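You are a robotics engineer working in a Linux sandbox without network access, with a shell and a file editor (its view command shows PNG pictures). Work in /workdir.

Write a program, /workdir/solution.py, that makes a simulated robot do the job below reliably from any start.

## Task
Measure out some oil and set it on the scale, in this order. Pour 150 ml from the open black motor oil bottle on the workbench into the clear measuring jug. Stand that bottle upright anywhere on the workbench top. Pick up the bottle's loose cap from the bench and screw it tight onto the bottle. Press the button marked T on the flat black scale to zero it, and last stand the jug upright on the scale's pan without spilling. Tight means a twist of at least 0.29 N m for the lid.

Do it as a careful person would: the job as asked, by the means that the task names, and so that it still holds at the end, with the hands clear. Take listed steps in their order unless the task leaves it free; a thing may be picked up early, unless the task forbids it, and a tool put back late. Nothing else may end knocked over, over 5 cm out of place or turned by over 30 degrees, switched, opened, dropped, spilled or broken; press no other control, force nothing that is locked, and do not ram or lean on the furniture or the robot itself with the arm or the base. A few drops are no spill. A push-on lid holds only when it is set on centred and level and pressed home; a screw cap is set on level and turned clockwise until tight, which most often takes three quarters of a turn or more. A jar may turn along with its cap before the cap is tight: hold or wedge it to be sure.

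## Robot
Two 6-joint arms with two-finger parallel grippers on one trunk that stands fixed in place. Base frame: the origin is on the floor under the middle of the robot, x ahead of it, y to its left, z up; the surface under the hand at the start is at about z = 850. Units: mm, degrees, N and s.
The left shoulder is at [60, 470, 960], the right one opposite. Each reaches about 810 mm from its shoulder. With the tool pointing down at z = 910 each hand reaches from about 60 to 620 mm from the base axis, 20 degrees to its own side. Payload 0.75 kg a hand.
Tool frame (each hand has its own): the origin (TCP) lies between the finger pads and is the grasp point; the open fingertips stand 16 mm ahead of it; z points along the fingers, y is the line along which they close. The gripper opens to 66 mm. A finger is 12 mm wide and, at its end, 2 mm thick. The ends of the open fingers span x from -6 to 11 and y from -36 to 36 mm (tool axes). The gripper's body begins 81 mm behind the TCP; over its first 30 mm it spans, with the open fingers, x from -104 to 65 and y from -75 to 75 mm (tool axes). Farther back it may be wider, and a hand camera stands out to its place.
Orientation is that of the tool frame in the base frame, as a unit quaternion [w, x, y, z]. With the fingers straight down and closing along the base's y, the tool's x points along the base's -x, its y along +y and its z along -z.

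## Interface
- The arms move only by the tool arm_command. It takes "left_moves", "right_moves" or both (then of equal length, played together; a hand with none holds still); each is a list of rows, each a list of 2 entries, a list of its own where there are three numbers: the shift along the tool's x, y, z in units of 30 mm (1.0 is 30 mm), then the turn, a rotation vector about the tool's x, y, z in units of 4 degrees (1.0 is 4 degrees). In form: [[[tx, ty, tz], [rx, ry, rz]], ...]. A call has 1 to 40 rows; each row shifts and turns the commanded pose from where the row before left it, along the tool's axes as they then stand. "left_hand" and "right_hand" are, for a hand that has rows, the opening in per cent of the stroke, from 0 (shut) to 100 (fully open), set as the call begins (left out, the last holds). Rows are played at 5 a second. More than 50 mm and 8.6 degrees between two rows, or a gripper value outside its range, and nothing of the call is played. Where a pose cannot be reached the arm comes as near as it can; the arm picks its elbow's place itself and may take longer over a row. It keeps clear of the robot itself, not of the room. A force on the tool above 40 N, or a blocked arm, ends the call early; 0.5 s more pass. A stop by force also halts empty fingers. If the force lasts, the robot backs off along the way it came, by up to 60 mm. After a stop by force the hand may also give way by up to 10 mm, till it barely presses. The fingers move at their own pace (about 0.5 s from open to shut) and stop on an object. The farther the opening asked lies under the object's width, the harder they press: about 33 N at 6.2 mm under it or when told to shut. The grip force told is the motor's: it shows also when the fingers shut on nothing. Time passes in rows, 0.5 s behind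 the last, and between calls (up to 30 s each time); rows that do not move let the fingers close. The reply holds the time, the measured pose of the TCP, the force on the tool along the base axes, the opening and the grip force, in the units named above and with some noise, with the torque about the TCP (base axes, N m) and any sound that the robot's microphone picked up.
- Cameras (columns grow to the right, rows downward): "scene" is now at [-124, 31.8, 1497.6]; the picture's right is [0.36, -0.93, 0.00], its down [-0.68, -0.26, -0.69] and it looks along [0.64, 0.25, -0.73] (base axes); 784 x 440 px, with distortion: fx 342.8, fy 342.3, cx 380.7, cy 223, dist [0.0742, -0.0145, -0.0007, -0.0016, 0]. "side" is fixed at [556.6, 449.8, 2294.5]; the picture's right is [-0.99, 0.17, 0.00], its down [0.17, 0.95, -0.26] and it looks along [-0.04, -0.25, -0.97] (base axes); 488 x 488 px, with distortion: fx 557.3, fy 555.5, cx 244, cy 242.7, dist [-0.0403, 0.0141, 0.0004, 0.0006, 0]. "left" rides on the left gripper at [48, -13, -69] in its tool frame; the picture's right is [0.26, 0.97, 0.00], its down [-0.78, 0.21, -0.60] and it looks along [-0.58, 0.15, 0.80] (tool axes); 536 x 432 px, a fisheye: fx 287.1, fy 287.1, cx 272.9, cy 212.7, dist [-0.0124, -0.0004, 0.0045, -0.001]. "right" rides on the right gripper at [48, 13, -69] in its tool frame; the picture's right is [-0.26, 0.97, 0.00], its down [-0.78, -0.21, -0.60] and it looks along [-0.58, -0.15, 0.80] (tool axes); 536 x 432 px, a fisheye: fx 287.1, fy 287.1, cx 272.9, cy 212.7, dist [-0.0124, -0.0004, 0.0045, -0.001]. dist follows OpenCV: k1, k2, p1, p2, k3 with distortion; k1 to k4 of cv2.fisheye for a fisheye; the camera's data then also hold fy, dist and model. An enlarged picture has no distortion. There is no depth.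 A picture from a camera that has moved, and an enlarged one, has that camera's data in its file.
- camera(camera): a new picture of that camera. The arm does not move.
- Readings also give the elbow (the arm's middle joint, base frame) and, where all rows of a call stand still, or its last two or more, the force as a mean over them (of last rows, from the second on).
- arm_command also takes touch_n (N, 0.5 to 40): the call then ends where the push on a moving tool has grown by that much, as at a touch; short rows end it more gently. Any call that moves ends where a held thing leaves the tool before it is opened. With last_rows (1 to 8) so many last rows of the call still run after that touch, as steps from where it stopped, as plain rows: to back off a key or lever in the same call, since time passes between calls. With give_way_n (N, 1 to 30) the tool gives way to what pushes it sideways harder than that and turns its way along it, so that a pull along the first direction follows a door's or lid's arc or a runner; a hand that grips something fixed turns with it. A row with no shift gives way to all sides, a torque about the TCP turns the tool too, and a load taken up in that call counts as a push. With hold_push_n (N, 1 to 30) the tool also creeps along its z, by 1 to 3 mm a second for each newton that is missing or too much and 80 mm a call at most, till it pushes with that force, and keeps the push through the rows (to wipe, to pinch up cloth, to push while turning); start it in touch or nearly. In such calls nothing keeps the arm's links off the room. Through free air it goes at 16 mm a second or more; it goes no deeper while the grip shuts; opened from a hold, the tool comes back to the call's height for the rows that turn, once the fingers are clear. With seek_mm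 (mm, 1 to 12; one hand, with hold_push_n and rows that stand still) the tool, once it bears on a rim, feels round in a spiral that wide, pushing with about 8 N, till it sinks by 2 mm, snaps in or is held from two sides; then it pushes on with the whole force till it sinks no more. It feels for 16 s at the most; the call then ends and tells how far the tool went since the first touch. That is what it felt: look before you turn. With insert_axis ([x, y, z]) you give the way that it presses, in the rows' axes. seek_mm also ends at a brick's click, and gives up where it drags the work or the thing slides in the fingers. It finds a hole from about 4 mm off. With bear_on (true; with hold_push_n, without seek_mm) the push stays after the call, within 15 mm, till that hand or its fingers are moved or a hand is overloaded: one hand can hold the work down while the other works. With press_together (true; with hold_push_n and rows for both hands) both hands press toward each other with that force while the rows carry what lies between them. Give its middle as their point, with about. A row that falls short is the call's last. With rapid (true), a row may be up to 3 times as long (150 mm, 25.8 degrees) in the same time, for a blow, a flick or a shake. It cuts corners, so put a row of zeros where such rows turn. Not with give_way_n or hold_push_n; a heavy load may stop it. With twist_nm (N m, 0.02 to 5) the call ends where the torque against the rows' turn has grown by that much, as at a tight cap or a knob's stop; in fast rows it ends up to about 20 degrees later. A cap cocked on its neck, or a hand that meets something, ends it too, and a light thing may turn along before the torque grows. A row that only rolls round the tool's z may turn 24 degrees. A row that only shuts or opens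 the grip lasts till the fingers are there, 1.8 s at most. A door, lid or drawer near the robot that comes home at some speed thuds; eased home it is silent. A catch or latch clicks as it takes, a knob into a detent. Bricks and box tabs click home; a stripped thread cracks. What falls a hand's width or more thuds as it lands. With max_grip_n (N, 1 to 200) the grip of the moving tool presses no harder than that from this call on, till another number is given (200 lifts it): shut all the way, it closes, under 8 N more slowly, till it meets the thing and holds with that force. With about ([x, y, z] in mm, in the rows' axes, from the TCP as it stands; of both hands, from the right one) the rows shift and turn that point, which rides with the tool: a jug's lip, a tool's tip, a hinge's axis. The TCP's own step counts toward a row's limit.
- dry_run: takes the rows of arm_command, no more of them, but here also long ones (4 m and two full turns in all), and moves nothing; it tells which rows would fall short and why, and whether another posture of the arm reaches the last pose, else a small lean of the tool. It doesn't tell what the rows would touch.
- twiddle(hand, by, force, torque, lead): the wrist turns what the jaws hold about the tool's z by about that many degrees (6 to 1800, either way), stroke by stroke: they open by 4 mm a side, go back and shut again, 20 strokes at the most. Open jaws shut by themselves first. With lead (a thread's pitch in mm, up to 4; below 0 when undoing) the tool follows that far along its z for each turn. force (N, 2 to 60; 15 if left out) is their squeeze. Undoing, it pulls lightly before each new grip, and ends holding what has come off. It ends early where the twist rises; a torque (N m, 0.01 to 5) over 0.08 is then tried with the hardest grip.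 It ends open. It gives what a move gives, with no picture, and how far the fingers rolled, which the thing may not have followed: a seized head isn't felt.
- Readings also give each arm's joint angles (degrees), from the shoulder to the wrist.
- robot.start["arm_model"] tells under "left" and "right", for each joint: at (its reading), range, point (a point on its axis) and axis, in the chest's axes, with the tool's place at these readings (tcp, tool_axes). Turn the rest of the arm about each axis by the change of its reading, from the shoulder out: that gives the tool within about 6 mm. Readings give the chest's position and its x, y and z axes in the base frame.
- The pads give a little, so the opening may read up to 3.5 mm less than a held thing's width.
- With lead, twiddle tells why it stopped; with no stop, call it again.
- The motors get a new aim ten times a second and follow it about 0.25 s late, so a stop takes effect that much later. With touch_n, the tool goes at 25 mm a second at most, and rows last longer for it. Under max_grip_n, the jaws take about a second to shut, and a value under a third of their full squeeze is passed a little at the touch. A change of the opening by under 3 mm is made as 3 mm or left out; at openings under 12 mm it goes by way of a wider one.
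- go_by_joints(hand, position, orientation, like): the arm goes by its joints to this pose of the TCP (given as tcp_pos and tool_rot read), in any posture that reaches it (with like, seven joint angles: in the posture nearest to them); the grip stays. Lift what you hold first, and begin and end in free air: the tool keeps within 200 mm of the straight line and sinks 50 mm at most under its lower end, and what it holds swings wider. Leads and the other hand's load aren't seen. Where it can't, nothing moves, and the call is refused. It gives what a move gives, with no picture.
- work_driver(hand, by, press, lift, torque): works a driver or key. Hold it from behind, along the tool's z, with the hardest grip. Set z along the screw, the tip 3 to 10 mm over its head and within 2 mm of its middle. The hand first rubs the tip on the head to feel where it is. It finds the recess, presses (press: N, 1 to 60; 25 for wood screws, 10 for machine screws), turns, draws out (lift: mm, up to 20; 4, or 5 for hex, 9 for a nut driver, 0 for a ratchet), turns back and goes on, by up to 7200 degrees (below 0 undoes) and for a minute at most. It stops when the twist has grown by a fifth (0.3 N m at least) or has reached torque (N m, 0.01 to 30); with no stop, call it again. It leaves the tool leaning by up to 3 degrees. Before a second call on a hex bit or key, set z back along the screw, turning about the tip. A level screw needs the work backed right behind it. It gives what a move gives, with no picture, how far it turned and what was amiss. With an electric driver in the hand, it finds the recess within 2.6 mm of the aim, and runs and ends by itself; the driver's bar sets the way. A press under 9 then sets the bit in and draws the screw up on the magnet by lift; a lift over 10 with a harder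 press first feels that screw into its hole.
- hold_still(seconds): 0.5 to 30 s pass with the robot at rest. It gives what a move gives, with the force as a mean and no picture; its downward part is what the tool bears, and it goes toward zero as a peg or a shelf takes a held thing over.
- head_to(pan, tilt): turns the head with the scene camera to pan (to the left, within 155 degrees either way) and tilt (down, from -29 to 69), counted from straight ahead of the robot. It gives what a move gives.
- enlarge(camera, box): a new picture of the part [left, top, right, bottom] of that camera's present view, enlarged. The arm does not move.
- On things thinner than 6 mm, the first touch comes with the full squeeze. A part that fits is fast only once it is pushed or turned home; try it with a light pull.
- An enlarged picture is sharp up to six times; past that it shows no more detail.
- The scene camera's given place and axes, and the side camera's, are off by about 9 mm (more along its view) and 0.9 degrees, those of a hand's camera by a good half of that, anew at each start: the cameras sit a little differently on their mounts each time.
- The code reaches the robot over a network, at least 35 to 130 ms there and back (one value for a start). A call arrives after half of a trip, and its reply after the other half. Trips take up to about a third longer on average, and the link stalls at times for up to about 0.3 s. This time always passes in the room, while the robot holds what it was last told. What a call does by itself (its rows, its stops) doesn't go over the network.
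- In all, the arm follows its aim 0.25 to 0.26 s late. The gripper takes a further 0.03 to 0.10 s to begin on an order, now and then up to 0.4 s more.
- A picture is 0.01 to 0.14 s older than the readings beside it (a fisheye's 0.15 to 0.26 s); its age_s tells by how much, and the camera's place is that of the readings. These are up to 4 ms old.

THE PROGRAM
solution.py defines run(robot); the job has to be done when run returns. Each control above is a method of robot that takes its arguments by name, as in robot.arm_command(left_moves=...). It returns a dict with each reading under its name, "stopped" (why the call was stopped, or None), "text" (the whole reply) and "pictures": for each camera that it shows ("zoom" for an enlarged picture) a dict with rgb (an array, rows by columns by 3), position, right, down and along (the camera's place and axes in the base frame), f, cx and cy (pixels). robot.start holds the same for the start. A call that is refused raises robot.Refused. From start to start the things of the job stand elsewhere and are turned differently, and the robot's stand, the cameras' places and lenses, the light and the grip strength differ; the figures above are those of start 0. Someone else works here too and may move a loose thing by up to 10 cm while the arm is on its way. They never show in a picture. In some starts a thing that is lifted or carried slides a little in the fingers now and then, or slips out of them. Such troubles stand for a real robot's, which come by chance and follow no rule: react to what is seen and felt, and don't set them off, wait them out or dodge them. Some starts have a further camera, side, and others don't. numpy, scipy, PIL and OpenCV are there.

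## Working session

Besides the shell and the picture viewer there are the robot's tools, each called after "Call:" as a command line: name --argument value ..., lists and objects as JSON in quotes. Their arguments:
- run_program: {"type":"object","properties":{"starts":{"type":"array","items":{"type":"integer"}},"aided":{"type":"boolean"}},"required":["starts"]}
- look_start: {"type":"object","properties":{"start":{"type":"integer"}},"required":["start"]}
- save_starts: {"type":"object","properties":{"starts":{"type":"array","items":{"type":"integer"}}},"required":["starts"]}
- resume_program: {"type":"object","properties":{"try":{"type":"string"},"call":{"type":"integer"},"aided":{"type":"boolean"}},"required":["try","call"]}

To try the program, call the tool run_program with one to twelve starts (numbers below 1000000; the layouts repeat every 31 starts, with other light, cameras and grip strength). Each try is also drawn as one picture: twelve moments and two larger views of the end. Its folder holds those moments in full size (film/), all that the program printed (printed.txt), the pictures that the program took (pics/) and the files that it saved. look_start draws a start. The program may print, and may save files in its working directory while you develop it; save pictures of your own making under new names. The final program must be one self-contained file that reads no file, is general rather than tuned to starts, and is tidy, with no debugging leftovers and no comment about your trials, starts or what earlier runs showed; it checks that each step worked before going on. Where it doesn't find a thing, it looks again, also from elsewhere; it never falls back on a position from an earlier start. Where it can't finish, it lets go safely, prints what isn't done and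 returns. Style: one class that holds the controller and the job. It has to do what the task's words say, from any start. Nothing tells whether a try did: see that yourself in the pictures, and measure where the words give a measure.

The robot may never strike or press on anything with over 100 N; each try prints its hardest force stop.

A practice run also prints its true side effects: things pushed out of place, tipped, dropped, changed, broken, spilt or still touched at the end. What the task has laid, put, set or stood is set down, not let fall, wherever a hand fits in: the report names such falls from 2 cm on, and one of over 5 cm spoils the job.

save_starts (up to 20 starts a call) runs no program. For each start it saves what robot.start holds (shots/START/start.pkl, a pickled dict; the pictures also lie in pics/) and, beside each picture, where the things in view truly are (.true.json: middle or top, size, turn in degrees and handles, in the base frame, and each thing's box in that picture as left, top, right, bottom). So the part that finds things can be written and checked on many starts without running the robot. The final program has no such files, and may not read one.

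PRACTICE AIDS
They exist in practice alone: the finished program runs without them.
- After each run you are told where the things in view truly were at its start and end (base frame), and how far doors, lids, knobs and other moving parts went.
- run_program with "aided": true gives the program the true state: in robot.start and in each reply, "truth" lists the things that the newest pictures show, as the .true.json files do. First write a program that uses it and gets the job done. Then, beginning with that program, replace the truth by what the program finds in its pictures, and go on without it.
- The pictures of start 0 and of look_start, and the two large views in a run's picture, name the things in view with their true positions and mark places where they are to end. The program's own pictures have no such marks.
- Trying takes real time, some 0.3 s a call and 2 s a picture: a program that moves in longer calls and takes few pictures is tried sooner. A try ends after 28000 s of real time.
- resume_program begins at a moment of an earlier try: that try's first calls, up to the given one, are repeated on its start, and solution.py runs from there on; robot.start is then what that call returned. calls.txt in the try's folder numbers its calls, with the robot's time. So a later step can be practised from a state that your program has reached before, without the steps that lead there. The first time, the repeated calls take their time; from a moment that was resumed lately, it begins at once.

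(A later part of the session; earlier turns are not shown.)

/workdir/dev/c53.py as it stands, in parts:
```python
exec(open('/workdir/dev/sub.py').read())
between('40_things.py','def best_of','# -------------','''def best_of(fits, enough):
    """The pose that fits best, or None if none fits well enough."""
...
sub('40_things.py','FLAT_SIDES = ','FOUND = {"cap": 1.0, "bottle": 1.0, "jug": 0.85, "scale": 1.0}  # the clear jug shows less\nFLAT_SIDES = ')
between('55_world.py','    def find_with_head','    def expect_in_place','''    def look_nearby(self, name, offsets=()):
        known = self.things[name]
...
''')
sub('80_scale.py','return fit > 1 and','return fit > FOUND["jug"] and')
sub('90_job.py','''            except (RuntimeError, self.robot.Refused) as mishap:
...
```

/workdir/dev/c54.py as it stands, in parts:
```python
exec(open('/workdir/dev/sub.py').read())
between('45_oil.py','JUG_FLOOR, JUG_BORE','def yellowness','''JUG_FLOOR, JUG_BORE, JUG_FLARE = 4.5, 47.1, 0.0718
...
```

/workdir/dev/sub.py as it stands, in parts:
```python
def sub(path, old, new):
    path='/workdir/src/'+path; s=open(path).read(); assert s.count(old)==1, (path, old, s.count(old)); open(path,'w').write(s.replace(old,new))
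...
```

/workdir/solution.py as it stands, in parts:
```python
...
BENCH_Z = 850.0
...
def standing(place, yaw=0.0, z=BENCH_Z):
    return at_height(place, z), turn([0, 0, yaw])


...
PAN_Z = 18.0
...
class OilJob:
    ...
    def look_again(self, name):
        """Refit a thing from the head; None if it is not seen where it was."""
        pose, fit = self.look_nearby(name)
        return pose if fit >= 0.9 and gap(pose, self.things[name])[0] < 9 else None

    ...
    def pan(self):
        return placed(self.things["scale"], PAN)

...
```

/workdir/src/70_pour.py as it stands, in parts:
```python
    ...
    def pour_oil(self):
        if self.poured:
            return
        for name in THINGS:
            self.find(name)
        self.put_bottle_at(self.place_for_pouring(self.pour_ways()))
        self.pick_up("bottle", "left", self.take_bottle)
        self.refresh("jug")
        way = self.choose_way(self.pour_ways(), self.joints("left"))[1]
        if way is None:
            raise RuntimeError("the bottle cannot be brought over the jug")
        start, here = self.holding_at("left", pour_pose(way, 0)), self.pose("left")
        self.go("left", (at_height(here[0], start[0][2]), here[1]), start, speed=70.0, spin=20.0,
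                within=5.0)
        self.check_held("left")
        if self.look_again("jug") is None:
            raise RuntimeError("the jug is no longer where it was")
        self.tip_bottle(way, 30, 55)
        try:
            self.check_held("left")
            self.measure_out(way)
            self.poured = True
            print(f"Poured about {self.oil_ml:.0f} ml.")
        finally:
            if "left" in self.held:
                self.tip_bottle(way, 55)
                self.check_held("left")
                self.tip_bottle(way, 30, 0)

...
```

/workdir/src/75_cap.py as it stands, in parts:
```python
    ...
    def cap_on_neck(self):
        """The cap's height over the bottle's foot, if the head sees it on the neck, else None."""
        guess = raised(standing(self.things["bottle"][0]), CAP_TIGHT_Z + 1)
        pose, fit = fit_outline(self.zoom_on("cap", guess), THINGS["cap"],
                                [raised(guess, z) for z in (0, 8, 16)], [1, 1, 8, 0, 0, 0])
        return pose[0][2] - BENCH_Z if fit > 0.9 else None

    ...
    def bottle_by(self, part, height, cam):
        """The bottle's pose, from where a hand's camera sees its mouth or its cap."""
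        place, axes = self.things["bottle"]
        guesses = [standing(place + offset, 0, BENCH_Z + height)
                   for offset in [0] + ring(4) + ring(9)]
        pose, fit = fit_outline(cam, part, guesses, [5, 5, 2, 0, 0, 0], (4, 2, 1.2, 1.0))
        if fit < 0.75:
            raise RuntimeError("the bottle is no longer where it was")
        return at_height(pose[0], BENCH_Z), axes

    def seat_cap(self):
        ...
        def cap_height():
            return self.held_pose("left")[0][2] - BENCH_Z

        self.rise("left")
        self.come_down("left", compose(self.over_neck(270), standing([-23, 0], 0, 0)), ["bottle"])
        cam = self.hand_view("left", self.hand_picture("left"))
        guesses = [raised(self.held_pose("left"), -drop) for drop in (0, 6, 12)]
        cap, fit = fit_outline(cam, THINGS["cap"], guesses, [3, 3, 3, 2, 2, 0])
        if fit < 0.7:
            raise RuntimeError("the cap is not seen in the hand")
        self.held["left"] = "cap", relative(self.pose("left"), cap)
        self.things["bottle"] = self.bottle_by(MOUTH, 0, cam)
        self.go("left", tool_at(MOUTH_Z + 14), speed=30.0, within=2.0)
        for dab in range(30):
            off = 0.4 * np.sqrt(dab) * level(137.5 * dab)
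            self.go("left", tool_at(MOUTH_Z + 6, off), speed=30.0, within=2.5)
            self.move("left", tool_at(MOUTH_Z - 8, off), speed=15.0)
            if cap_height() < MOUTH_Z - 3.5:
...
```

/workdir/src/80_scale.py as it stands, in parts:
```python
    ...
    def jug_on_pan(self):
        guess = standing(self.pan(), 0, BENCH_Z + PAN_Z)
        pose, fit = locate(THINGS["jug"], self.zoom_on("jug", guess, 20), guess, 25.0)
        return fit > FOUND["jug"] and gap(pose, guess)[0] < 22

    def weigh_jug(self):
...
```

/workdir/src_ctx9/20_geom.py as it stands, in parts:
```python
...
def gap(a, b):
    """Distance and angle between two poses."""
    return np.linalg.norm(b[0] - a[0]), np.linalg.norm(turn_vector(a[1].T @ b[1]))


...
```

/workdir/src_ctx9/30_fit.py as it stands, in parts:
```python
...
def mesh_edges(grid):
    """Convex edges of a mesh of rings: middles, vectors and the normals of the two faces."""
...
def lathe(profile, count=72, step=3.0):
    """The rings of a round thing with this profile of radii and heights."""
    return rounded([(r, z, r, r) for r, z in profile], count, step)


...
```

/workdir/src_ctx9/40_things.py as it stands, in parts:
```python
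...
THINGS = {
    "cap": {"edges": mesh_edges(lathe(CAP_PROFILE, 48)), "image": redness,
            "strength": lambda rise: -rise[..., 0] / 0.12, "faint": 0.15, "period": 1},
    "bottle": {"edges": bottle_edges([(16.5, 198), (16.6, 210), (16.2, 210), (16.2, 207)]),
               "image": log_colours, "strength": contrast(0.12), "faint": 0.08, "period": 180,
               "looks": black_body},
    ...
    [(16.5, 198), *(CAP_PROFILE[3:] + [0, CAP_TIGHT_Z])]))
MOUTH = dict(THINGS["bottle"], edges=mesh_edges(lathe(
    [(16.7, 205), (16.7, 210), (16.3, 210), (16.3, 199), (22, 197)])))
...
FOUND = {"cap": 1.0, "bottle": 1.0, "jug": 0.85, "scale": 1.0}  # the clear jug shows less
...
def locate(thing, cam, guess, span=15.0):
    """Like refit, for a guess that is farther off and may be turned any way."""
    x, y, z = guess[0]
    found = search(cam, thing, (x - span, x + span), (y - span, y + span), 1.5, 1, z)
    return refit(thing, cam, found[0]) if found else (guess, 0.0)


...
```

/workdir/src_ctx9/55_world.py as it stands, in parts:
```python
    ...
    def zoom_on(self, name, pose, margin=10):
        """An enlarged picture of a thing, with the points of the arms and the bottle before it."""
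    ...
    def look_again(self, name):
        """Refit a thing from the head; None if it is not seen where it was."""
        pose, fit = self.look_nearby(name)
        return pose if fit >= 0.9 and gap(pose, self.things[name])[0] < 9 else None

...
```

```bash
cd /workdir && cp -r src src_ctx10 && cat > /tmp/ed1.py <<'EOF'
exec(open('/workdir/dev/sub.py').read())
sub('75_cap', "if fit > 0.9 else None", "if fit > 0.6 else None")
sub('75_cap', "        if fit < 0.7:\n            raise RuntimeError(\"the cap is not seen in the hand\")", "        if fit < 0.45:\n            raise RuntimeError(\"the cap is not seen in the hand\")")
sub('75_cap', "        if fit < 0.75:\n", "        if fit < 0.6:\n")
sub('80_scale', """        pose, fit = locate(THINGS["jug"], self.zoom_on("jug", guess, 20), guess, 25.0)
        return fit > FOUND["jug"] and gap(pose, guess)[0] < 22
""", """        pose, fit = locate(FILLED, self.zoom_on("jug", guess, 30), guess, 30.0)
        return fit > 0.65 and gap(pose, guess)[0] < 30
""")
sub('40_things', """MOUTH = dict(""", """FILLED = dict(THINGS["jug"], edges=np.concatenate([THINGS["jug"]["edges"], mesh_edges(lathe(
    [(0.1, 4.5), (47.4, 4.5), (48.9, 25), (0.1, 25)], 96, 50))]))
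MOUTH = dict(""")
sub('70_pour', """            self.poured = True
""", """            self.poured, self.models["jug"] = True, FILLED
""")
sub('55_world', "if fit >= 0.9 and gap", "if fit >= 0.82 and gap")
EOF
cat dev/sub.py; python3 /tmp/ed1.py; cat dev/mk.sh; cat dev/lib.py | head -80; ls runs | tail -5; ls runs/039* | head -20
```

```text
def sub(path, old, new):
    path='/workdir/src/'+path; s=open(path).read(); assert s.count(old)==1, (path, old, s.count(old)); open(path,'w').write(s.replace(old,new))
def between(path, start, end, new):
    path='/workdir/src/'+path; s=open(path).read(); a=s.index(start); b=len(s) if end is None else s.index(end,a+1); open(path,'w').write(s[:a]+new+s[b:])
#!/bin/bash
cd /workdir; cat "$@" > solution.py; python3 -m py_compile solution.py && echo built
import pickle, glob, sys, time
exec(''.join(open(f).read() for f in sorted(glob.glob('/workdir/src/[1-4]*.py'))))
np.set_printoptions(suppress=True,precision=2,linewidth=200)
def load(run): return pickle.load(open(run+'/log.pkl','rb'))
def scene_cam(e,key=None):
    p=e[3]; return shifted(camera_of(p.get('zoom',p.get('scene'))),e[5])
def ring(c,r,z,n=72): return at_height(c,z)+level(np.arange(n)*360/n)*r
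def draw(im,cam,P,col=(0,255,0),s=1,dots=True):
    uv=(project(cam,np.reshape(P,(-1,3)))+0.5)*s-0.5
    for u,v in uv:
        if abs(u)<1e4 and abs(v)<1e4: cv2.circle(im,(int(u*16),int(v*16)),14,col,-1,cv2.LINE_AA,4)
def big(cam,s=1,gamma=1.0):
    im=(255*(cam['rgb']/255.)**gamma).astype(np.uint8)
    return cv2.resize(im,None,fx=s,fy=s,interpolation=cv2.INTER_CUBIC)
def sheet(ims,cols,out='/workdir/view/a.png',scale=1):
    h=max(i.shape[0] for i in ims); w=max(i.shape[1] for i in ims); rows=(len(ims)+cols-1)//cols
    M=np.zeros((rows*h,cols*w,3),np.uint8)
    for k,i in enumerate(ims): M[(k//cols)*h:(k//cols)*h+i.shape[0],(k%cols)*w:(k%cols)*w+i.shape[1]]=i if i.ndim==3 else i[...,None]
    if scale!=1: M=cv2.resize(M,None,fx=scale,fy=scale,interpolation=cv2.INTER_AREA)
    cv2.imwrite(out,M[...,::-1])
def show(im,cam,thing,pose,s=1,col=(0,255,0)):
    pts=seen_outline(cam,thing['edges'],pose)[0]; draw(im,cam,placed(pose,pts),col,s)
def crop(im,uv,h):
    u,v=int(uv[0]),int(uv[1]); P=cv2.copyMakeBorder(im,h,h,h,h,cv2.BORDER_CONSTANT)
    u=min(max(u,0),im.shape[1]); v=min(max(v,0),im.shape[0]); return P[v:v+2*h,u:u+2*h]
exec(''.join(open(f).read() for f in sorted(glob.glob('/workdir/src/[5-9]*.py'))))
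def job(path):
    J=OilJob.__new__(OilJob); J.__dict__.update(pickle.load(open(path,'rb'))); J.models=dict(THINGS); return J
def plane(cam,pose,ur,vr,step=0.4,gamma=0.6,grid=20):
    U,V=np.meshgrid(np.arange(*ur,step),np.arange(vr[1],vr[0],-step)); im=drape([cam],placed(pose,np.stack([U,0*U,V],-1)))[0]
    im=(255*(im.clip(0,255)/255)**gamma).astype(np.uint8).copy(); o=im.copy()
    for u in range(-400,400,grid):
        x=int((u-ur[0])/step); y=int((vr[1]-u)/step)
        cv2.line(o,(x,0),(x,2000),(0,255,0),1); cv2.line(o,(0,y),(2000,y),(0,255,0),1); cv2.putText(im,str(u),(x,10),0,0.35,(255,0,0)); cv2.putText(im,str(u),(0,y),0,0.35,(255,0,0))
    return cv2.addWeighted(im,0.75,o,0.25,0)
ring=lambda r,*a: list(r*level(np.arange(0,360,60))) if not a else at_height(r,a[1])+level(np.arange(72)*5)*a[0]
import json
def pic(run,name):
    j=json.load(open(f'/workdir/runs/{run}/pics/{name}.json')); j['rgb']=cv2.imread(f'/workdir/runs/{run}/pics/{name}.png')[...,::-1].copy(); return camera_of(j)
039_start1020
039_start1022
039_start992
039_start995
039_start996
runs/039_start1000:
calls.txt
film
film.png
pics
printed.txt
solution.py

runs/039_start1001:
calls.txt
film
film.png
pics
printed.txt
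solution.py

runs/039_start1005:
calls.txt
film
film.pngTraceback (most recent call last):
  File "/tmp/ed1.py", line 2, in <module>
    sub('75_cap', "if fit > 0.9 else None", "if fit > 0.6 else None")
    ~~~^^^^^^^^^^^^^^^^^^^^^^^^^^^^^^^^^^^^^^^^^^^^^^^^^^^^^^^^^^^^^^
  File "<string>", line 2, in sub
FileNotFoundError: [Errno 2] No such file or directory: '/workdir/src/75_cap'
```

```bash
cd /workdir && sed -i -E "s/sub\('([0-9]+_[a-z]+)'/sub('\1.py'/" /tmp/ed1.py && python3 /tmp/ed1.py && diff -r src src_ctx10; dev/mk.sh src/*.py; awk 'length>100' solution.py; ls runs/039_start1022/pics | tail -30; cat runs/039_start1022/printed.txt
```

```text
diff -r src/40_things.py src_ctx10/40_things.py
86,87d85
< FILLED = dict(THINGS["jug"], edges=np.concatenate([THINGS["jug"]["edges"], mesh_edges(lathe(
<     [(0.1, 4.5), (47.4, 4.5), (48.9, 25), (0.1, 25)], 96, 50))]))
diff -r src/55_world.py src_ctx10/55_world.py
55c55
<         return pose if fit >= 0.82 and gap(pose, self.things[name])[0] < 9 else None
---
>         return pose if fit >= 0.9 and gap(pose, self.things[name])[0] < 9 else None
diff -r src/70_pour.py src_ctx10/70_pour.py
95c95
<             self.poured, self.models["jug"] = True, FILLED
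---
>             self.poured = True
diff -r src/75_cap.py src_ctx10/75_cap.py
9c9
<         return pose[0][2] - BENCH_Z if fit > 0.6 else None
---
>         return pose[0][2] - BENCH_Z if fit > 0.9 else None
41c41
<         if fit < 0.6:
---
>         if fit < 0.75:
59c59
<         if fit < 0.45:
---
>         if fit < 0.7:
diff -r src/80_scale.py src_ctx10/80_scale.py
31,32c31,32
<         pose, fit = locate(FILLED, self.zoom_on("jug", guess, 30), guess, 30.0)
<         return fit > 0.65 and gap(pose, guess)[0] < 30
---
>         pose, fit = locate(THINGS["jug"], self.zoom_on("jug", guess, 20), guess, 25.0)
>         return fit > FOUND["jug"] and gap(pose, guess)[0] < 22
built
414_right.json
414_right.png
423_zoom.json
423_zoom.png
424_zoom.json
424_zoom.png
425_zoom.json
425_zoom.png
427_zoom.json
427_zoom.png
428_zoom.json
428_zoom.png
438_zoom.json
438_zoom.png
439_scene.json
439_scene.png
440_zoom.json
440_zoom.png
441_zoom.json
441_zoom.png
442_zoom.json
442_zoom.png
443_zoom.json
443_zoom.png
444_zoom.json
444_zoom.png
451_zoom.json
451_zoom.png
452_zoom.json
452_zoom.png
Mishap: the bottle slipped from the hand.
Poured about 149 ml.
Mishap: the jug is not seen on the pan.
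The job is done.
```

```bash
cd /workdir && cat > /tmp/ed2.py <<'EOF'
exec(open('/workdir/dev/sub.py').read())
sub('80_scale.py', """        guess = standing(self.pan(), 0, BENCH_Z + PAN_Z)
""", """        guess = standing(self.pan(), 0, BENCH_Z + PAN_Z)
        if gap(self.things["jug"], guess)[0] > 100 and self.look_again("jug") is not None:
            return False
""")
EOF
python3 /tmp/ed2.py; dev/mk.sh src/*.py; awk 'length>100' solution.py; cp solution.py final_040.py
```

```text
built
```

Call:
run_program --starts '[2016,2017,2020,2021,2022,2025,2026,2027,2029,2030,2032,2036]'

```text
start 2016: the program ran to its end; ended at 661 s after 468 calls; force stops 0; side effects: none; picture: runs/040_start2016/film.png
truly, at the start (base frame, mm): motor oil bottle middle [354.0, 557.0, 961.0], turned 116.0 degrees; measuring jug middle [341.0, 149.0, 922.0], turned -15.0 degrees; workbench top top [730.0, -170.0, 850.0], turned -90.0 degrees; parts scale tare button middle [264.0, -95.0, 869.0], slid to -0.0 (shut 0.0, open 2.0); parts scale pan top [368.0, -40.0, 868.0], turned -90.0 degrees; lid middle [300.0, 320.0, 861.0], turned -90.0 degrees; spare purple pack release button middle [553.0, -652.0, 892.0], slid to -0.0 (shut 0.0, open 3.0); battery terminal clamp middle [582.0, -408.0, 859.0], turned -98.0 degrees; terminal clamp bolt middle [581.0, -388.0, 861.0], turned to -0.0 degrees (shut 0.0, open 720.0); red box flap middle [577.0, -390.0, 851.0], turned -90.0 degrees; round cream release button middle [624.0, -386.0, 900.0], slid to -0.0 (shut 0.0, open 4.0); plastic tag middle [531.0, -269.0, 851.0], turned -90.0 degrees; spare purple pack middle [600.0, -645.0, 875.0], turned -82.0 degrees
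truly, at the end (base frame, mm): motor oil bottle middle [288.0, 180.0, 961.0], turned 70.0 degrees; measuring jug middle [376.0, -55.0, 940.0], turned -64.0 degrees; workbench top top [730.0, -170.0, 850.0], turned -90.0 degrees; parts scale tare button middle [264.0, -95.0, 869.0], slid to -0.0 (shut 0.0, open 2.0); parts scale pan top [368.0, -40.0, 868.0], turned -90.0 degrees; vice jaw middle [220.0, 710.0, 920.0], slid to 0.0 (shut 0.0, open 80.0); vice screw bar middle [145.0, 710.0, 896.0], turned to 0.0 degrees (shut 0.0, open 200.0); spare purple pack release button middle [553.0, -652.0, 892.0], slid to -0.0 (shut 0.0, open 3.0); spare cover bolt middle [530.0, 590.0, 863.0], turned -90.0 degrees
truly, parts that move: parts scale tare button slides from 0 (shut) to 2 (open) mm: -0 at the start, -0 to 1.4 on the way, -0 at the end; spare purple pack release button slides from 0 (shut) to 3 (open) mm: -0 at the start, -0 to -0 on the way, -0 at the end; terminal clamp bolt turns from 0 (shut) to 720 (open) degrees: -0 at the start, -0 to -0 on the way, -0 at the end; round cream release button slides from 0 (shut) to 4 (open) mm: -0 at the start, -0 to -0 on the way, -0 at the end; vice jaw slides from 0 (shut) to 80 (open) mm: 0 at the start, 0 to 0 on the way, 0 at the end; vice screw bar turns from 0 (shut) to 200 (open) degrees: 0 at the start, 0 to 0 on the way, 0 at the end; purple battery pack release button slides from 0 (shut) to 3 (open) mm: -0 at the start, -0 to -0 on the way, -0 at the end; black card end turns from 0 (shut) to 150 (open) degrees: 0 at the start, 0 to 0 on the way, 0 at the end
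Poured about 149 ml.
Mishap: the bottle has been moved.
The job is done.

start 2017: the program ran to its end; ended at 575 s after 395 calls; force stops 0; side effects: none; picture: runs/040_start2017/film.png
truly, at the start (base frame, mm): motor oil bottle middle [444.0, 449.0, 961.0], turned -121.0 degrees; measuring jug middle [386.0, 110.0, 922.0], turned 81.0 degrees; parts scale tare button middle [314.0, -145.0, 869.0], slid to -0.0 (shut 0.0, open 2.0); parts scale pan top [418.0, -90.0, 868.0], turned -90.0 degrees; lid middle [350.0, 270.0, 861.0], turned -90.0 degrees; plastic tag middle [581.0, -319.0, 851.0], turned -90.0 degrees; terminal clamp bolt middle [631.0, -438.0, 861.0], turned to -0.0 degrees (shut 0.0, open 720.0); battery terminal clamp middle [632.0, -458.0, 859.0], turned -98.0 degrees; red box flap middle [627.0, -440.0, 851.0], turned -90.0 degrees
truly, at the end (base frame, mm): motor oil bottle middle [343.0, 234.0, 961.0], turned -140.0 degrees; measuring jug middle [430.0, -73.0, 940.0], turned 69.0 degrees; workbench top top [780.0, -220.0, 850.0], turned -90.0 degrees; parts scale tare button middle [314.0, -145.0, 869.0], slid to -0.0 (shut 0.0, open 2.0); parts scale pan top [418.0, -90.0, 868.0], turned -90.0 degrees; vice jaw middle [270.0, 660.0, 920.0], slid to 0.0 (shut 0.0, open 80.0); vice screw bar middle [195.0, 660.0, 896.0], turned to 0.0 degrees (shut 0.0, open 200.0); lid middle [343.0, 234.0, 1066.0], turned 124.0 degrees
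truly, parts that move: parts scale tare button slides from 0 (shut) to 2 (open) mm: -0 at the start, -0 to 1.1 on the way, -0 at the end; terminal clamp bolt turns from 0 (shut) to 720 (open) degrees: -0 at the start, -0 to -0 on the way, -0 at the end; vice jaw slides from 0 (shut) to 80 (open) mm: 0 at the start, 0 to 0 on the way, 0 at the end; vice screw bar turns from 0 (shut) to 200 (open) degrees: 0 at the start, 0 to 0 on the way, 0 at the end; purple battery pack release button slides from 0 (shut) to 3 (open) mm: -0 at the start, -0 to -0 on the way, -0 at the end; black card end turns from 0 (shut) to 150 (open) degrees: 0 at the start, 0 to 0 on the way, 0 at the end; black card end turns from 0 (shut) to 150 (open) degrees: 0 at the start, 0 to 0 on the way, 0 at the end; black card end turns from 0 (shut) to 150 (open) degrees: 0 at the start, 0 to 0 on the way, 0 at the end
Poured about 148 ml.
The job is done.

start 2020: the program ran to its end; ended at 562 s after 392 calls; force stops 0; side effects: none; picture: runs/040_start2020/film.png
truly, at the start (base frame, mm): motor oil bottle middle [497.0, 470.0, 961.0], turned 161.0 degrees; measuring jug middle [466.0, 172.0, 922.0], turned -1.0 degrees; parts scale tare button middle [314.0, -145.0, 869.0], slid to -0.0 (shut 0.0, open 2.0); parts scale pan top [418.0, -90.0, 868.0], turned -90.0 degrees; lid middle [350.0, 270.0, 861.0], turned -90.0 degrees; plastic tag middle [581.0, -319.0, 851.0], turned -90.0 degrees; terminal clamp bolt middle [631.0, -438.0, 861.0], turned to -0.0 degrees (shut 0.0, open 720.0); battery terminal clamp middle [632.0, -458.0, 859.0], turned -98.0 degrees; red box flap middle [627.0, -440.0, 851.0], turned -90.0 degrees
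truly, at the end (base frame, mm): motor oil bottle middle [328.0, 103.0, 961.0], turned 95.0 degrees; measuring jug middle [434.0, -84.0, 940.0], turned 25.0 degrees; workbench top top [780.0, -220.0, 850.0], turned -90.0 degrees; parts scale tare button middle [314.0, -145.0, 869.0], slid to -0.0 (shut 0.0, open 2.0); parts scale pan top [418.0, -90.0, 868.0], turned -90.0 degrees; vice jaw middle [270.0, 660.0, 920.0], slid to 0.0 (shut 0.0, open 80.0); vice screw bar middle [195.0, 660.0, 896.0], turned to 0.0 degrees (shut 0.0, open 200.0)
truly, parts that move: parts scale tare button slides from 0 (shut) to 2 (open) mm: -0 at the start, -0 to 2 on the way, -0 at the end; terminal clamp bolt turns from 0 (shut) to 720 (open) degrees: -0 at the start, -0 to -0 on the way, -0 at the end; vice jaw slides from 0 (shut) to 80 (open) mm: 0 at the start, 0 to 0 on the way, 0 at the end; vice screw bar turns from 0 (shut) to 200 (open) degrees: 0 at the start, 0 to 0 on the way, 0 at the end; black card end turns from 0 (shut) to 150 (open) degrees: 0 at the start, 0 to 0 on the way, 0 at the end; purple battery pack release button slides from 0 (shut) to 3 (open) mm: -0 at the start, -0 to -0 on the way, -0 at the end; black card end turns from 0 (shut) to 150 (open) degrees: 0 at the start, 0 to 0 on the way, 0 at the end; black card end turns from 0 (shut) to 150 (open) degrees: 0 at the start, 0 to 0 on the way, 0 at the end
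Poured about 149 ml.
The job is done.

start 2021: the program ran to its end; ended at 592 s after 416 calls; force stops 0; side effects: none; picture: runs/040_start2021/film.png
truly, at the start (base frame, mm): motor oil bottle middle [448.0, 374.0, 961.0], turned 164.0 degrees; measuring jug middle [392.0, 139.0, 922.0], turned -3.0 degrees; workbench top top [780.0, -220.0, 850.0], turned -90.0 degrees; parts scale tare button middle [314.0, -145.0, 869.0], slid to -0.0 (shut 0.0, open 2.0); parts scale pan top [418.0, -90.0, 868.0], turned -90.0 degrees; lid middle [350.0, 270.0, 861.0], turned -90.0 degrees; plastic tag middle [581.0, -319.0, 851.0], turned -90.0 degrees; terminal clamp bolt middle [631.0, -438.0, 861.0], turned to -0.0 degrees (shut 0.0, open 720.0); battery terminal clamp middle [632.0, -458.0, 859.0], turned -98.0 degrees; red box flap middle [627.0, -440.0, 851.0], turned -90.0 degrees
truly, at the end (base frame, mm): motor oil bottle middle [332.0, 126.0, 961.0], turned 65.0 degrees; measuring jug middle [433.0, -82.0, 940.0], turned 23.0 degrees; workbench top top [780.0, -220.0, 850.0], turned -90.0 degrees; parts scale tare button middle [314.0, -145.0, 869.0], slid to -0.0 (shut 0.0, open 2.0); parts scale pan top [418.0, -90.0, 868.0], turned -90.0 degrees; vice jaw middle [270.0, 660.0, 920.0], slid to 0.0 (shut 0.0, open 80.0); vice screw bar middle [195.0, 660.0, 896.0], turned to 0.0 degrees (shut 0.0, open 200.0); spare purple pack release button middle [603.0, -702.0, 892.0], slid to -0.0 (shut 0.0, open 3.0)
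truly, parts that move: parts scale tare button slides from 0 (shut) to 2 (open) mm: -0 at the start, -0 to 2 on the way, -0 at the end; terminal clamp bolt turns from 0 (shut) to 720 (open) degrees: -0 at the start, -0 to -0 on the way, -0 at the end; vice jaw slides from 0 (shut) to 80 (open) mm: 0 at the start, 0 to 0 on the way, 0 at the end; vice screw bar turns from 0 (shut) to 200 (open) degrees: 0 at the start, 0 to 0 on the way, 0 at the end; black card end turns from 0 (shut) to 150 (open) degrees: 0 at the start, 0 to 0 on the way, 0 at the end; purple battery pack release button slides from 0 (shut) to 3 (open) mm: -0 at the start, -0 to -0 on the way, -0 at the end; black card end turns from 0 (shut) to 150 (open) degrees: 0 at the start, 0 to 0 on the way, 0 at the end; black card end turns from 0 (shut) to 150 (open) degrees: 0 at the start, 0 to 0 on the way, 0 at the end
Poured about 154 ml.
The job is done.

start 2022: the program ran to its end; ended at 690 s after 469 calls; force stops 0; side effects: none; picture: runs/040_start2022/film.png
truly, at the start (base frame, mm): motor oil bottle middle [503.0, 384.0, 961.0], turned 96.0 degrees; measuring jug middle [406.0, 109.0, 922.0], turned 159.0 degrees; parts scale tare button middle [314.0, -145.0, 869.0], slid to -0.0 (shut 0.0, open 2.0); parts scale pan top [418.0, -90.0, 868.0], turned -90.0 degrees; lid middle [350.0, 270.0, 861.0], turned -90.0 degrees; plastic tag middle [581.0, -319.0, 851.0], turned -90.0 degrees; terminal clamp bolt middle [631.0, -438.0, 861.0], turned to -0.0 degrees (shut 0.0, open 720.0); battery terminal clamp middle [632.0, -458.0, 859.0], turned -98.0 degrees; red box flap middle [627.0, -440.0, 851.0], turned -90.0 degrees
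truly, at the end (base frame, mm): motor oil bottle middle [348.0, 197.0, 961.0], turned -141.0 degrees; measuring jug middle [423.0, -86.0, 940.0], turned 97.0 degrees; parts scale tare button middle [314.0, -145.0, 869.0], slid to -0.0 (shut 0.0, open 2.0); parts scale pan top [418.0, -90.0, 868.0], turned -90.0 degrees; vice jaw middle [270.0, 660.0, 920.0], slid to 0.0 (shut 0.0, open 80.0); vice screw bar middle [195.0, 660.0, 896.0], turned to 0.0 degrees (shut 0.0, open 200.0)
truly, parts that move: parts scale tare button slides from 0 (shut) to 2 (open) mm: -0 at the start, -0 to 1.3 on the way, -0 at the end; terminal clamp bolt turns from 0 (shut) to 720 (open) degrees: -0 at the start, -0 to -0 on the way, -0 at the end; vice jaw slides from 0 (shut) to 80 (open) mm: 0 at the start, 0 to 0 on the way, 0 at the end; vice screw bar turns from 0 (shut) to 200 (open) degrees: 0 at the start, 0 to 0 on the way, 0 at the end; purple battery pack release button slides from 0 (shut) to 3 (open) mm: -0 at the start, -0 to -0 on the way, -0 at the end; black card end turns from 0 (shut) to 150 (open) degrees: 0 at the start, 0 to 0 on the way, 0 at the end; black card end turns from 0 (shut) to 150 (open) degrees: 0 at the start, 0 to 0 on the way, 0 at the end; black card end turns from 0 (shut) to 150 (open) degrees: 0 at the start, 0 to 0 on the way, 0 at the end
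Poured about 149 ml.
The job is done.

start 2025: the program ran to its end; ended at 608 s after 418 calls; force stops 0; side effects: none; picture: runs/040_start2025/film.png
truly, at the start (base frame, mm): motor oil bottle middle [433.0, 515.0, 961.0], turned 65.0 degrees; measuring jug middle [385.0, 94.0, 922.0], turned 171.0 degrees; workbench top top [780.0, -220.0, 850.0], turned -90.0 degrees; parts scale tare button middle [314.0, -145.0, 869.0], slid to -0.0 (shut 0.0, open 2.0); parts scale pan top [418.0, -90.0, 868.0], turned -90.0 degrees; lid middle [350.0, 270.0, 861.0], turned -90.0 degrees; vice jaw middle [270.0, 660.0, 920.0], slid to 0.0 (shut 0.0, open 80.0); plastic tag middle [581.0, -319.0, 851.0], turned -90.0 degrees; terminal clamp bolt middle [631.0, -438.0, 861.0], turned to -0.0 degrees (shut 0.0, open 720.0); battery terminal clamp middle [632.0, -458.0, 859.0], turned -98.0 degrees; red box flap middle [627.0, -440.0, 851.0], turned -90.0 degrees
truly, at the end (base frame, mm): motor oil bottle middle [350.0, 197.0, 961.0], turned -141.0 degrees; measuring jug middle [420.0, -79.0, 940.0], turned 120.0 degrees; workbench top top [780.0, -220.0, 850.0], turned -90.0 degrees; parts scale tare button middle [314.0, -145.0, 869.0], slid to -0.0 (shut 0.0, open 2.0); parts scale pan top [418.0, -90.0, 868.0], turned -90.0 degrees; vice jaw middle [270.0, 660.0, 920.0], slid to 0.0 (shut 0.0, open 80.0); vice screw bar middle [195.0, 660.0, 896.0], turned to 0.0 degrees (shut 0.0, open 200.0); lid middle [350.0, 197.0, 1066.0], turned 142.0 degrees
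truly, parts that move: parts scale tare button slides from 0 (shut) to 2 (open) mm: -0 at the start, -0 to 1.6 on the way, -0 at the end; vice jaw slides from 0 (shut) to 80 (open) mm: 0 at the start, 0 to 0 on the way, 0 at the end; terminal clamp bolt turns from 0 (shut) to 720 (open) degrees: -0 at the start, -0 to -0 on the way, -0 at the end; vice screw bar turns from 0 (shut) to 200 (open) degrees: 0 at the start, 0 to 0 on the way, 0 at the end; purple battery pack release button slides from 0 (shut) to 3 (open) mm: -0 at the start, -0 to -0 on the way, -0 at the end; black card end turns from 0 (shut) to 150 (open) degrees: 0 at the start, 0 to 0 on the way, 0 at the end; black card end turns from 0 (shut) to 150 (open) degrees: 0 at the start, 0 to 0 on the way, 0 at the end; black card end turns from 0 (shut) to 150 (open) degrees: 0 at the start, 0 to 0 on the way, 0 at the end
Poured about 147 ml.
The job is done.

start 2026: the program ran to its end; ended at 734 s after 483 calls; force stops 0; side effects: none; picture: runs/040_start2026/film.png
truly, at the start (base frame, mm): motor oil bottle middle [400.0, 443.0, 961.0], turned 82.0 degrees; measuring jug middle [346.0, 121.0, 922.0], turned -12.0 degrees; parts scale tare button middle [314.0, -145.0, 869.0], slid to -0.0 (shut 0.0, open 2.0); parts scale pan top [418.0, -90.0, 868.0], turned -90.0 degrees; lid middle [350.0, 270.0, 861.0], turned -90.0 degrees; plastic tag middle [581.0, -319.0, 851.0], turned -90.0 degrees; terminal clamp bolt middle [631.0, -438.0, 861.0], turned to -0.0 degrees (shut 0.0, open 720.0); battery terminal clamp middle [632.0, -458.0, 859.0], turned -98.0 degrees; red box flap middle [627.0, -440.0, 851.0], turned -90.0 degrees
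truly, at the end (base frame, mm): motor oil bottle middle [340.0, 130.0, 961.0], turned -130.0 degrees; measuring jug middle [438.0, -79.0, 940.0], turned 28.0 degrees; workbench top top [780.0, -220.0, 850.0], turned -90.0 degrees; parts scale tare button middle [314.0, -145.0, 869.0], slid to -0.0 (shut 0.0, open 2.0); parts scale pan top [418.0, -90.0, 868.0], turned -90.0 degrees; vice jaw middle [270.0, 660.0, 920.0], slid to 0.0 (shut 0.0, open 80.0); vice screw bar middle [195.0, 660.0, 896.0], turned to 0.0 degrees (shut 0.0, open 200.0)
truly, parts that move: parts scale tare button slides from 0 (shut) to 2 (open) mm: -0 at the start, -0 to 2 on the way, -0 at the end; terminal clamp bolt turns from 0 (shut) to 720 (open) degrees: -0 at the start, -0 to -0 on the way, -0 at the end; vice jaw slides from 0 (shut) to 80 (open) mm: 0 at the start, 0 to 0 on the way, 0 at the end; vice screw bar turns from 0 (shut) to 200 (open) degrees: 0 at the start, 0 to 0 on the way, 0 at the end; purple battery pack release button slides from 0 (shut) to 3 (open) mm: -0 at the start, -0 to -0 on the way, -0 at the end; black card end turns from 0 (shut) to 150 (open) degrees: 0 at the start, 0 to 0 on the way, 0 at the end; black card end turns from 0 (shut) to 150 (open) degrees: 0 at the start, 0 to 0 on the way, 0 at the end; black card end turns from 0 (shut) to 150 (open) degrees: 0 at the start, 0 to 0 on the way, 0 at the end
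Mishap: the bottle slipped from the hand.
Poured about 151 ml.
The job is done.

start 2027: the program ran to its end; ended at 567 s after 415 calls; force stops 0; side effects: none; picture: runs/040_start2027/film.png
truly, at the start (base frame, mm): motor oil bottle middle [385.0, 417.0, 961.0], turned 69.0 degrees; measuring jug middle [373.0, 125.0, 922.0], turned -143.0 degrees; workbench top top [780.0, -220.0, 850.0], turned -90.0 degrees; parts scale tare button middle [314.0, -145.0, 869.0], slid to -0.0 (shut 0.0, open 2.0); parts scale pan top [418.0, -90.0, 868.0], turned -90.0 degrees; lid middle [350.0, 270.0, 861.0], turned -90.0 degrees; plastic tag middle [581.0, -319.0, 851.0], turned -90.0 degrees; terminal clamp bolt middle [631.0, -438.0, 861.0], turned to -0.0 degrees (shut 0.0, open 720.0); battery terminal clamp middle [632.0, -458.0, 859.0], turned -98.0 degrees; red box flap middle [627.0, -440.0, 851.0], turned -90.0 degrees
truly, at the end (base frame, mm): motor oil bottle middle [349.0, 170.0, 961.0], turned -128.0 degrees; measuring jug middle [409.0, -91.0, 940.0], turned -153.0 degrees; workbench top top [780.0, -220.0, 850.0], turned -90.0 degrees; parts scale tare button middle [314.0, -145.0, 869.0], slid to -0.0 (shut 0.0, open 2.0); parts scale pan top [418.0, -90.0, 868.0], turned -90.0 degrees; vice jaw middle [270.0, 660.0, 920.0], slid to 0.0 (shut 0.0, open 80.0); vice screw bar middle [195.0, 660.0, 896.0], turned to 0.0 degrees (shut 0.0, open 200.0)
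truly, parts that move: parts scale tare button slides from 0 (shut) to 2 (open) mm: -0 at the start, -0 to 2 on the way, -0 at the end; terminal clamp bolt turns from 0 (shut) to 720 (open) degrees: -0 at the start, -0 to -0 on the way, -0 at the end; vice jaw slides from 0 (shut) to 80 (open) mm: 0 at the start, 0 to 0 on the way, 0 at the end; vice screw bar turns from 0 (shut) to 200 (open) degrees: 0 at the start, 0 to 0 on the way, 0 at the end; black card end turns from 0 (shut) to 150 (open) degrees: 0 at the start, 0 to 0 on the way, 0 at the end; purple battery pack release button slides from 0 (shut) to 3 (open) mm: -0 at the start, -0 to -0 on the way, -0 at the end; black card end turns from 0 (shut) to 150 (open) degrees: 0 at the start, 0 to 0 on the way, 0 at the end; black card end turns from 0 (shut) to 150 (open) degrees: 0 at the start, 0 to 0 on the way, 0 at the end
Poured about 145 ml.
The job is done.

start 2029: the program ran to its end; ended at 596 s after 411 calls; force stops 0; side effects: none; picture: runs/040_start2029/film.png
truly, at the start (base frame, mm): motor oil bottle middle [454.0, 325.0, 961.0], turned -142.0 degrees; measuring jug middle [393.0, 124.0, 922.0], turned -114.0 degrees; parts scale tare button middle [314.0, -145.0, 869.0], slid to -0.0 (shut 0.0, open 2.0); parts scale pan top [418.0, -90.0, 868.0], turned -90.0 degrees; lid middle [350.0, 270.0, 861.0], turned -90.0 degrees; plastic tag middle [581.0, -319.0, 851.0], turned -90.0 degrees; terminal clamp bolt middle [631.0, -438.0, 861.0], turned to -0.0 degrees (shut 0.0, open 720.0); battery terminal clamp middle [632.0, -458.0, 859.0], turned -98.0 degrees; red box flap middle [627.0, -440.0, 851.0], turned -90.0 degrees
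truly, at the end (base frame, mm): motor oil bottle middle [335.0, 131.0, 961.0], turned -115.0 degrees; measuring jug middle [415.0, -99.0, 940.0], turned -123.0 degrees; workbench top top [780.0, -220.0, 850.0], turned -90.0 degrees; parts scale tare button middle [314.0, -145.0, 869.0], slid to -0.0 (shut 0.0, open 2.0); parts scale pan top [418.0, -90.0, 868.0], turned -90.0 degrees; vice jaw middle [270.0, 660.0, 920.0], slid to 0.0 (shut 0.0, open 80.0); vice screw bar middle [195.0, 660.0, 896.0], turned to 0.0 degrees (shut 0.0, open 200.0)
truly, parts that move: parts scale tare button slides from 0 (shut) to 2 (open) mm: -0 at the start, -0 to 1.5 on the way, -0 at the end; terminal clamp bolt turns from 0 (shut) to 720 (open) degrees: -0 at the start, -0 to -0 on the way, -0 at the end; vice jaw slides from 0 (shut) to 80 (open) mm: 0 at the start, 0 to 0 on the way, 0 at the end; vice screw bar turns from 0 (shut) to 200 (open) degrees: 0 at the start, 0 to 0 on the way, 0 at the end; black card end turns from 0 (shut) to 150 (open) degrees: 0 at the start, 0 to 0 on the way, 0 at the end; purple battery pack release button slides from 0 (shut) to 3 (open) mm: -0 at the start, -0 to -0 on the way, -0 at the end; black card end turns from 0 (shut) to 150 (open) degrees: 0 at the start, 0 to 0 on the way, 0 at the end; black card end turns from 0 (shut) to 150 (open) degrees: 0 at the start, 0 to 0 on the way, 0 at the end
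Poured about 151 ml.
The job is done.

start 2030: the program ran to its end; ended at 578 s after 423 calls; force stops 0; side effects: none; picture: runs/040_start2030/film.png
truly, at the start (base frame, mm): motor oil bottle middle [438.0, 382.0, 961.0], turned -97.0 degrees; measuring jug middle [393.0, 148.0, 922.0], turned -23.0 degrees; parts scale tare button middle [314.0, -145.0, 869.0], slid to -0.0 (shut 0.0, open 2.0); parts scale pan top [418.0, -90.0, 868.0], turned -90.0 degrees; lid middle [350.0, 270.0, 861.0], turned -90.0 degrees; plastic tag middle [581.0, -319.0, 851.0], turned -90.0 degrees; terminal clamp bolt middle [631.0, -438.0, 861.0], turned to -0.0 degrees (shut 0.0, open 720.0); battery terminal clamp middle [632.0, -458.0, 859.0], turned -98.0 degrees
truly, at the end (base frame, mm): motor oil bottle middle [344.0, 171.0, 961.0], turned 53.0 degrees; measuring jug middle [437.0, -90.0, 940.0], turned 5.0 degrees; workbench top top [780.0, -220.0, 850.0], turned -90.0 degrees; parts scale tare button middle [314.0, -145.0, 869.0], slid to -0.0 (shut 0.0, open 2.0); parts scale pan top [418.0, -90.0, 868.0], turned -90.0 degrees; vice jaw middle [270.0, 660.0, 920.0], slid to 0.0 (shut 0.0, open 80.0); vice screw bar middle [195.0, 660.0, 896.0], turned to 0.0 degrees (shut 0.0, open 200.0)
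truly, parts that move: parts scale tare button slides from 0 (shut) to 2 (open) mm: -0 at the start, -0 to 1.2 on the way, -0 at the end; terminal clamp bolt turns from 0 (shut) to 720 (open) degrees: -0 at the start, -0 to -0 on the way, -0 at the end; vice jaw slides from 0 (shut) to 80 (open) mm: 0 at the start, 0 to 0 on the way, 0 at the end; vice screw bar turns from 0 (shut) to 200 (open) degrees: 0 at the start, 0 to 0 on the way, 0 at the end; black card end turns from 0 (shut) to 150 (open) degrees: 0 at the start, 0 to 0 on the way, 0 at the end; purple battery pack release button slides from 0 (shut) to 3 (open) mm: -0 at the start, -0 to -0 on the way, -0 at the end; black card end turns from 0 (shut) to 150 (open) degrees: 0 at the start, 0 to 0 on the way, 0 at the end; black card end turns from 0 (shut) to 150 (open) degrees: 0 at the start, 0 to 0 on the way, 0 at the end
Poured about 153 ml.
The job is done.

start 2032: the program ran to its end; ended at 536 s after 386 calls; force stops 0; side effects: none; picture: runs/040_start2032/film.png
truly, at the start (base frame, mm): motor oil bottle middle [391.0, 330.0, 961.0], turned 139.0 degrees; measuring jug middle [380.0, -24.0, 922.0], turned 165.0 degrees; workbench top top [830.0, -370.0, 850.0], turned -90.0 degrees; parts scale tare button middle [364.0, -295.0, 869.0], slid to -0.0 (shut 0.0, open 2.0); parts scale pan top [468.0, -240.0, 868.0], turned -90.0 degrees; lid middle [400.0, 120.0, 861.0], turned -90.0 degrees; parts scale middle [450.0, -240.0, 859.0], turned -90.0 degrees
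truly, at the end (base frame, mm): motor oil bottle middle [400.0, 221.0, 961.0], turned 51.0 degrees; measuring jug middle [456.0, -227.0, 940.0], turned 143.0 degrees; workbench top top [830.0, -370.0, 850.0], turned -90.0 degrees; parts scale tare button middle [364.0, -295.0, 869.0], slid to -0.0 (shut 0.0, open 2.0); parts scale pan top [468.0, -240.0, 868.0], turned -90.0 degrees; vice jaw middle [320.0, 510.0, 920.0], slid to 0.0 (shut 0.0, open 80.0); vice screw bar middle [245.0, 510.0, 896.0], turned to 0.0 degrees (shut 0.0, open 200.0); lid middle [400.0, 221.0, 1066.0], turned 90.0 degrees
truly, parts that move: parts scale tare button slides from 0 (shut) to 2 (open) mm: -0 at the start, -0 to 1.3 on the way, -0 at the end; vice jaw slides from 0 (shut) to 80 (open) mm: 0 at the start, 0 to 0 on the way, 0 at the end; vice screw bar turns from 0 (shut) to 200 (open) degrees: 0 at the start, 0 to 0 on the way, 0 at the end; black card end turns from 0 (shut) to 150 (open) degrees: 0 at the start, 0 to 0 on the way, 0 at the end; purple battery pack release button slides from 0 (shut) to 3 (open) mm: -0 at the start, -0 to -0 on the way, -0 at the end; terminal clamp bolt turns from 0 (shut) to 720 (open) degrees: -0 at the start, -0 to -0 on the way, -0 at the end; round cream release button slides from 0 (shut) to 4 (open) mm: -0 at the start, -0 to -0 on the way, -0 at the end; black card end turns from 0 (shut) to 150 (open) degrees: 0 at the start, 0 to 0 on the way, 0 at the end
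Poured about 156 ml.
The job is done.

start 2036: the program ran to its end; ended at 624 s after 436 calls; force stops 0; side effects: none; picture: runs/040_start2036/film.png
truly, at the start (base frame, mm): motor oil bottle middle [431.0, 470.0, 961.0], turned -113.0 degrees; measuring jug middle [313.0, 164.0, 922.0], turned -13.0 degrees; workbench top top [730.0, -170.0, 850.0], turned -90.0 degrees; parts scale tare button middle [264.0, -95.0, 869.0], slid to -0.0 (shut 0.0, open 2.0); parts scale pan top [368.0, -40.0, 868.0], turned -90.0 degrees; lid middle [300.0, 320.0, 861.0], turned -90.0 degrees; spare purple pack release button middle [553.0, -652.0, 892.0], slid to -0.0 (shut 0.0, open 3.0); battery terminal clamp middle [582.0, -408.0, 859.0], turned -98.0 degrees; terminal clamp bolt middle [581.0, -388.0, 861.0], turned to -0.0 degrees (shut 0.0, open 720.0); red box flap middle [577.0, -390.0, 851.0], turned -90.0 degrees; round cream release button middle [624.0, -386.0, 900.0], slid to -0.0 (shut 0.0, open 4.0); small washer middle [524.0, 160.0, 853.0], turned -90.0 degrees; plastic tag middle [531.0, -269.0, 851.0], turned -90.0 degrees
truly, at the end (base frame, mm): motor oil bottle middle [273.0, 148.0, 961.0], turned -95.0 degrees; measuring jug middle [364.0, -50.0, 940.0], turned -65.0 degrees; workbench top top [730.0, -170.0, 850.0], turned -90.0 degrees; parts scale tare button middle [264.0, -95.0, 869.0], slid to -0.0 (shut 0.0, open 2.0); parts scale pan top [368.0, -40.0, 868.0], turned -90.0 degrees; vice jaw middle [220.0, 710.0, 920.0], slid to 0.0 (shut 0.0, open 80.0); vice screw bar middle [145.0, 710.0, 896.0], turned to 0.0 degrees (shut 0.0, open 200.0); spare purple pack release button middle [553.0, -652.0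, 892.0], slid to -0.0 (shut 0.0, open 3.0); spare cover bolt middle [530.0, 590.0, 863.0], turned -90.0 degrees
truly, parts that move: parts scale tare button slides from 0 (shut) to 2 (open) mm: -0 at the start, -0 to 2 on the way, -0 at the end; spare purple pack release button slides from 0 (shut) to 3 (open) mm: -0 at the start, -0 to -0 on the way, -0 at the end; terminal clamp bolt turns from 0 (shut) to 720 (open) degrees: -0 at the start, -0 to -0 on the way, -0 at the end; round cream release button slides from 0 (shut) to 4 (open) mm: -0 at the start, -0 to -0 on the way, -0 at the end; vice jaw slides from 0 (shut) to 80 (open) mm: 0 at the start, 0 to 0 on the way, 0 at the end; vice screw bar turns from 0 (shut) to 200 (open) degrees: 0 at the start, 0 to 0 on the way, 0 at the end; purple battery pack release button slides from 0 (shut) to 3 (open) mm: -0 at the start, -0 to -0 on the way, -0 at the end; black card end turns from 0 (shut) to 150 (open) degrees: 0 at the start, 0 to 0 on the way, 0 at the end
Mishap: the bottle slipped from the hand.
Poured about 149 ml.
The job is done.
```

```bash
cd /workdir && cat dev/disp2.py && python3 dev/disp2.py 040
```

```text
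import sys,glob,numpy as np,cv2
ims=[]
for r in sorted(glob.glob('/workdir/runs/'+sys.argv[1]+'_*')):
    f=sorted(glob.glob(r+'/pics/*_zoom.png'),key=lambda s:int(s.split('/')[-1].split('_')[0]))[-1]; im=cv2.imread(f)
    im=im[:440,200:584].copy(); im=cv2.copyMakeBorder(im,0,440-im.shape[0],0,0,0)
    im=(255*(im/255.)**0.75).astype(np.uint8)
    cv2.putText(im,r.split('start')[-1],(4,26),0,1,(0,255,255),2); ims.append(im)
while len(ims)%6: ims.append(ims[0]*0)
cv2.imwrite('/workdir/view/a.png',cv2.resize(np.vstack([np.hstack(ims[i:i+6]) for i in range(0,len(ims),6)]),None,fx=.66,fy=.66,interpolation=cv2.INTER_AREA))
```

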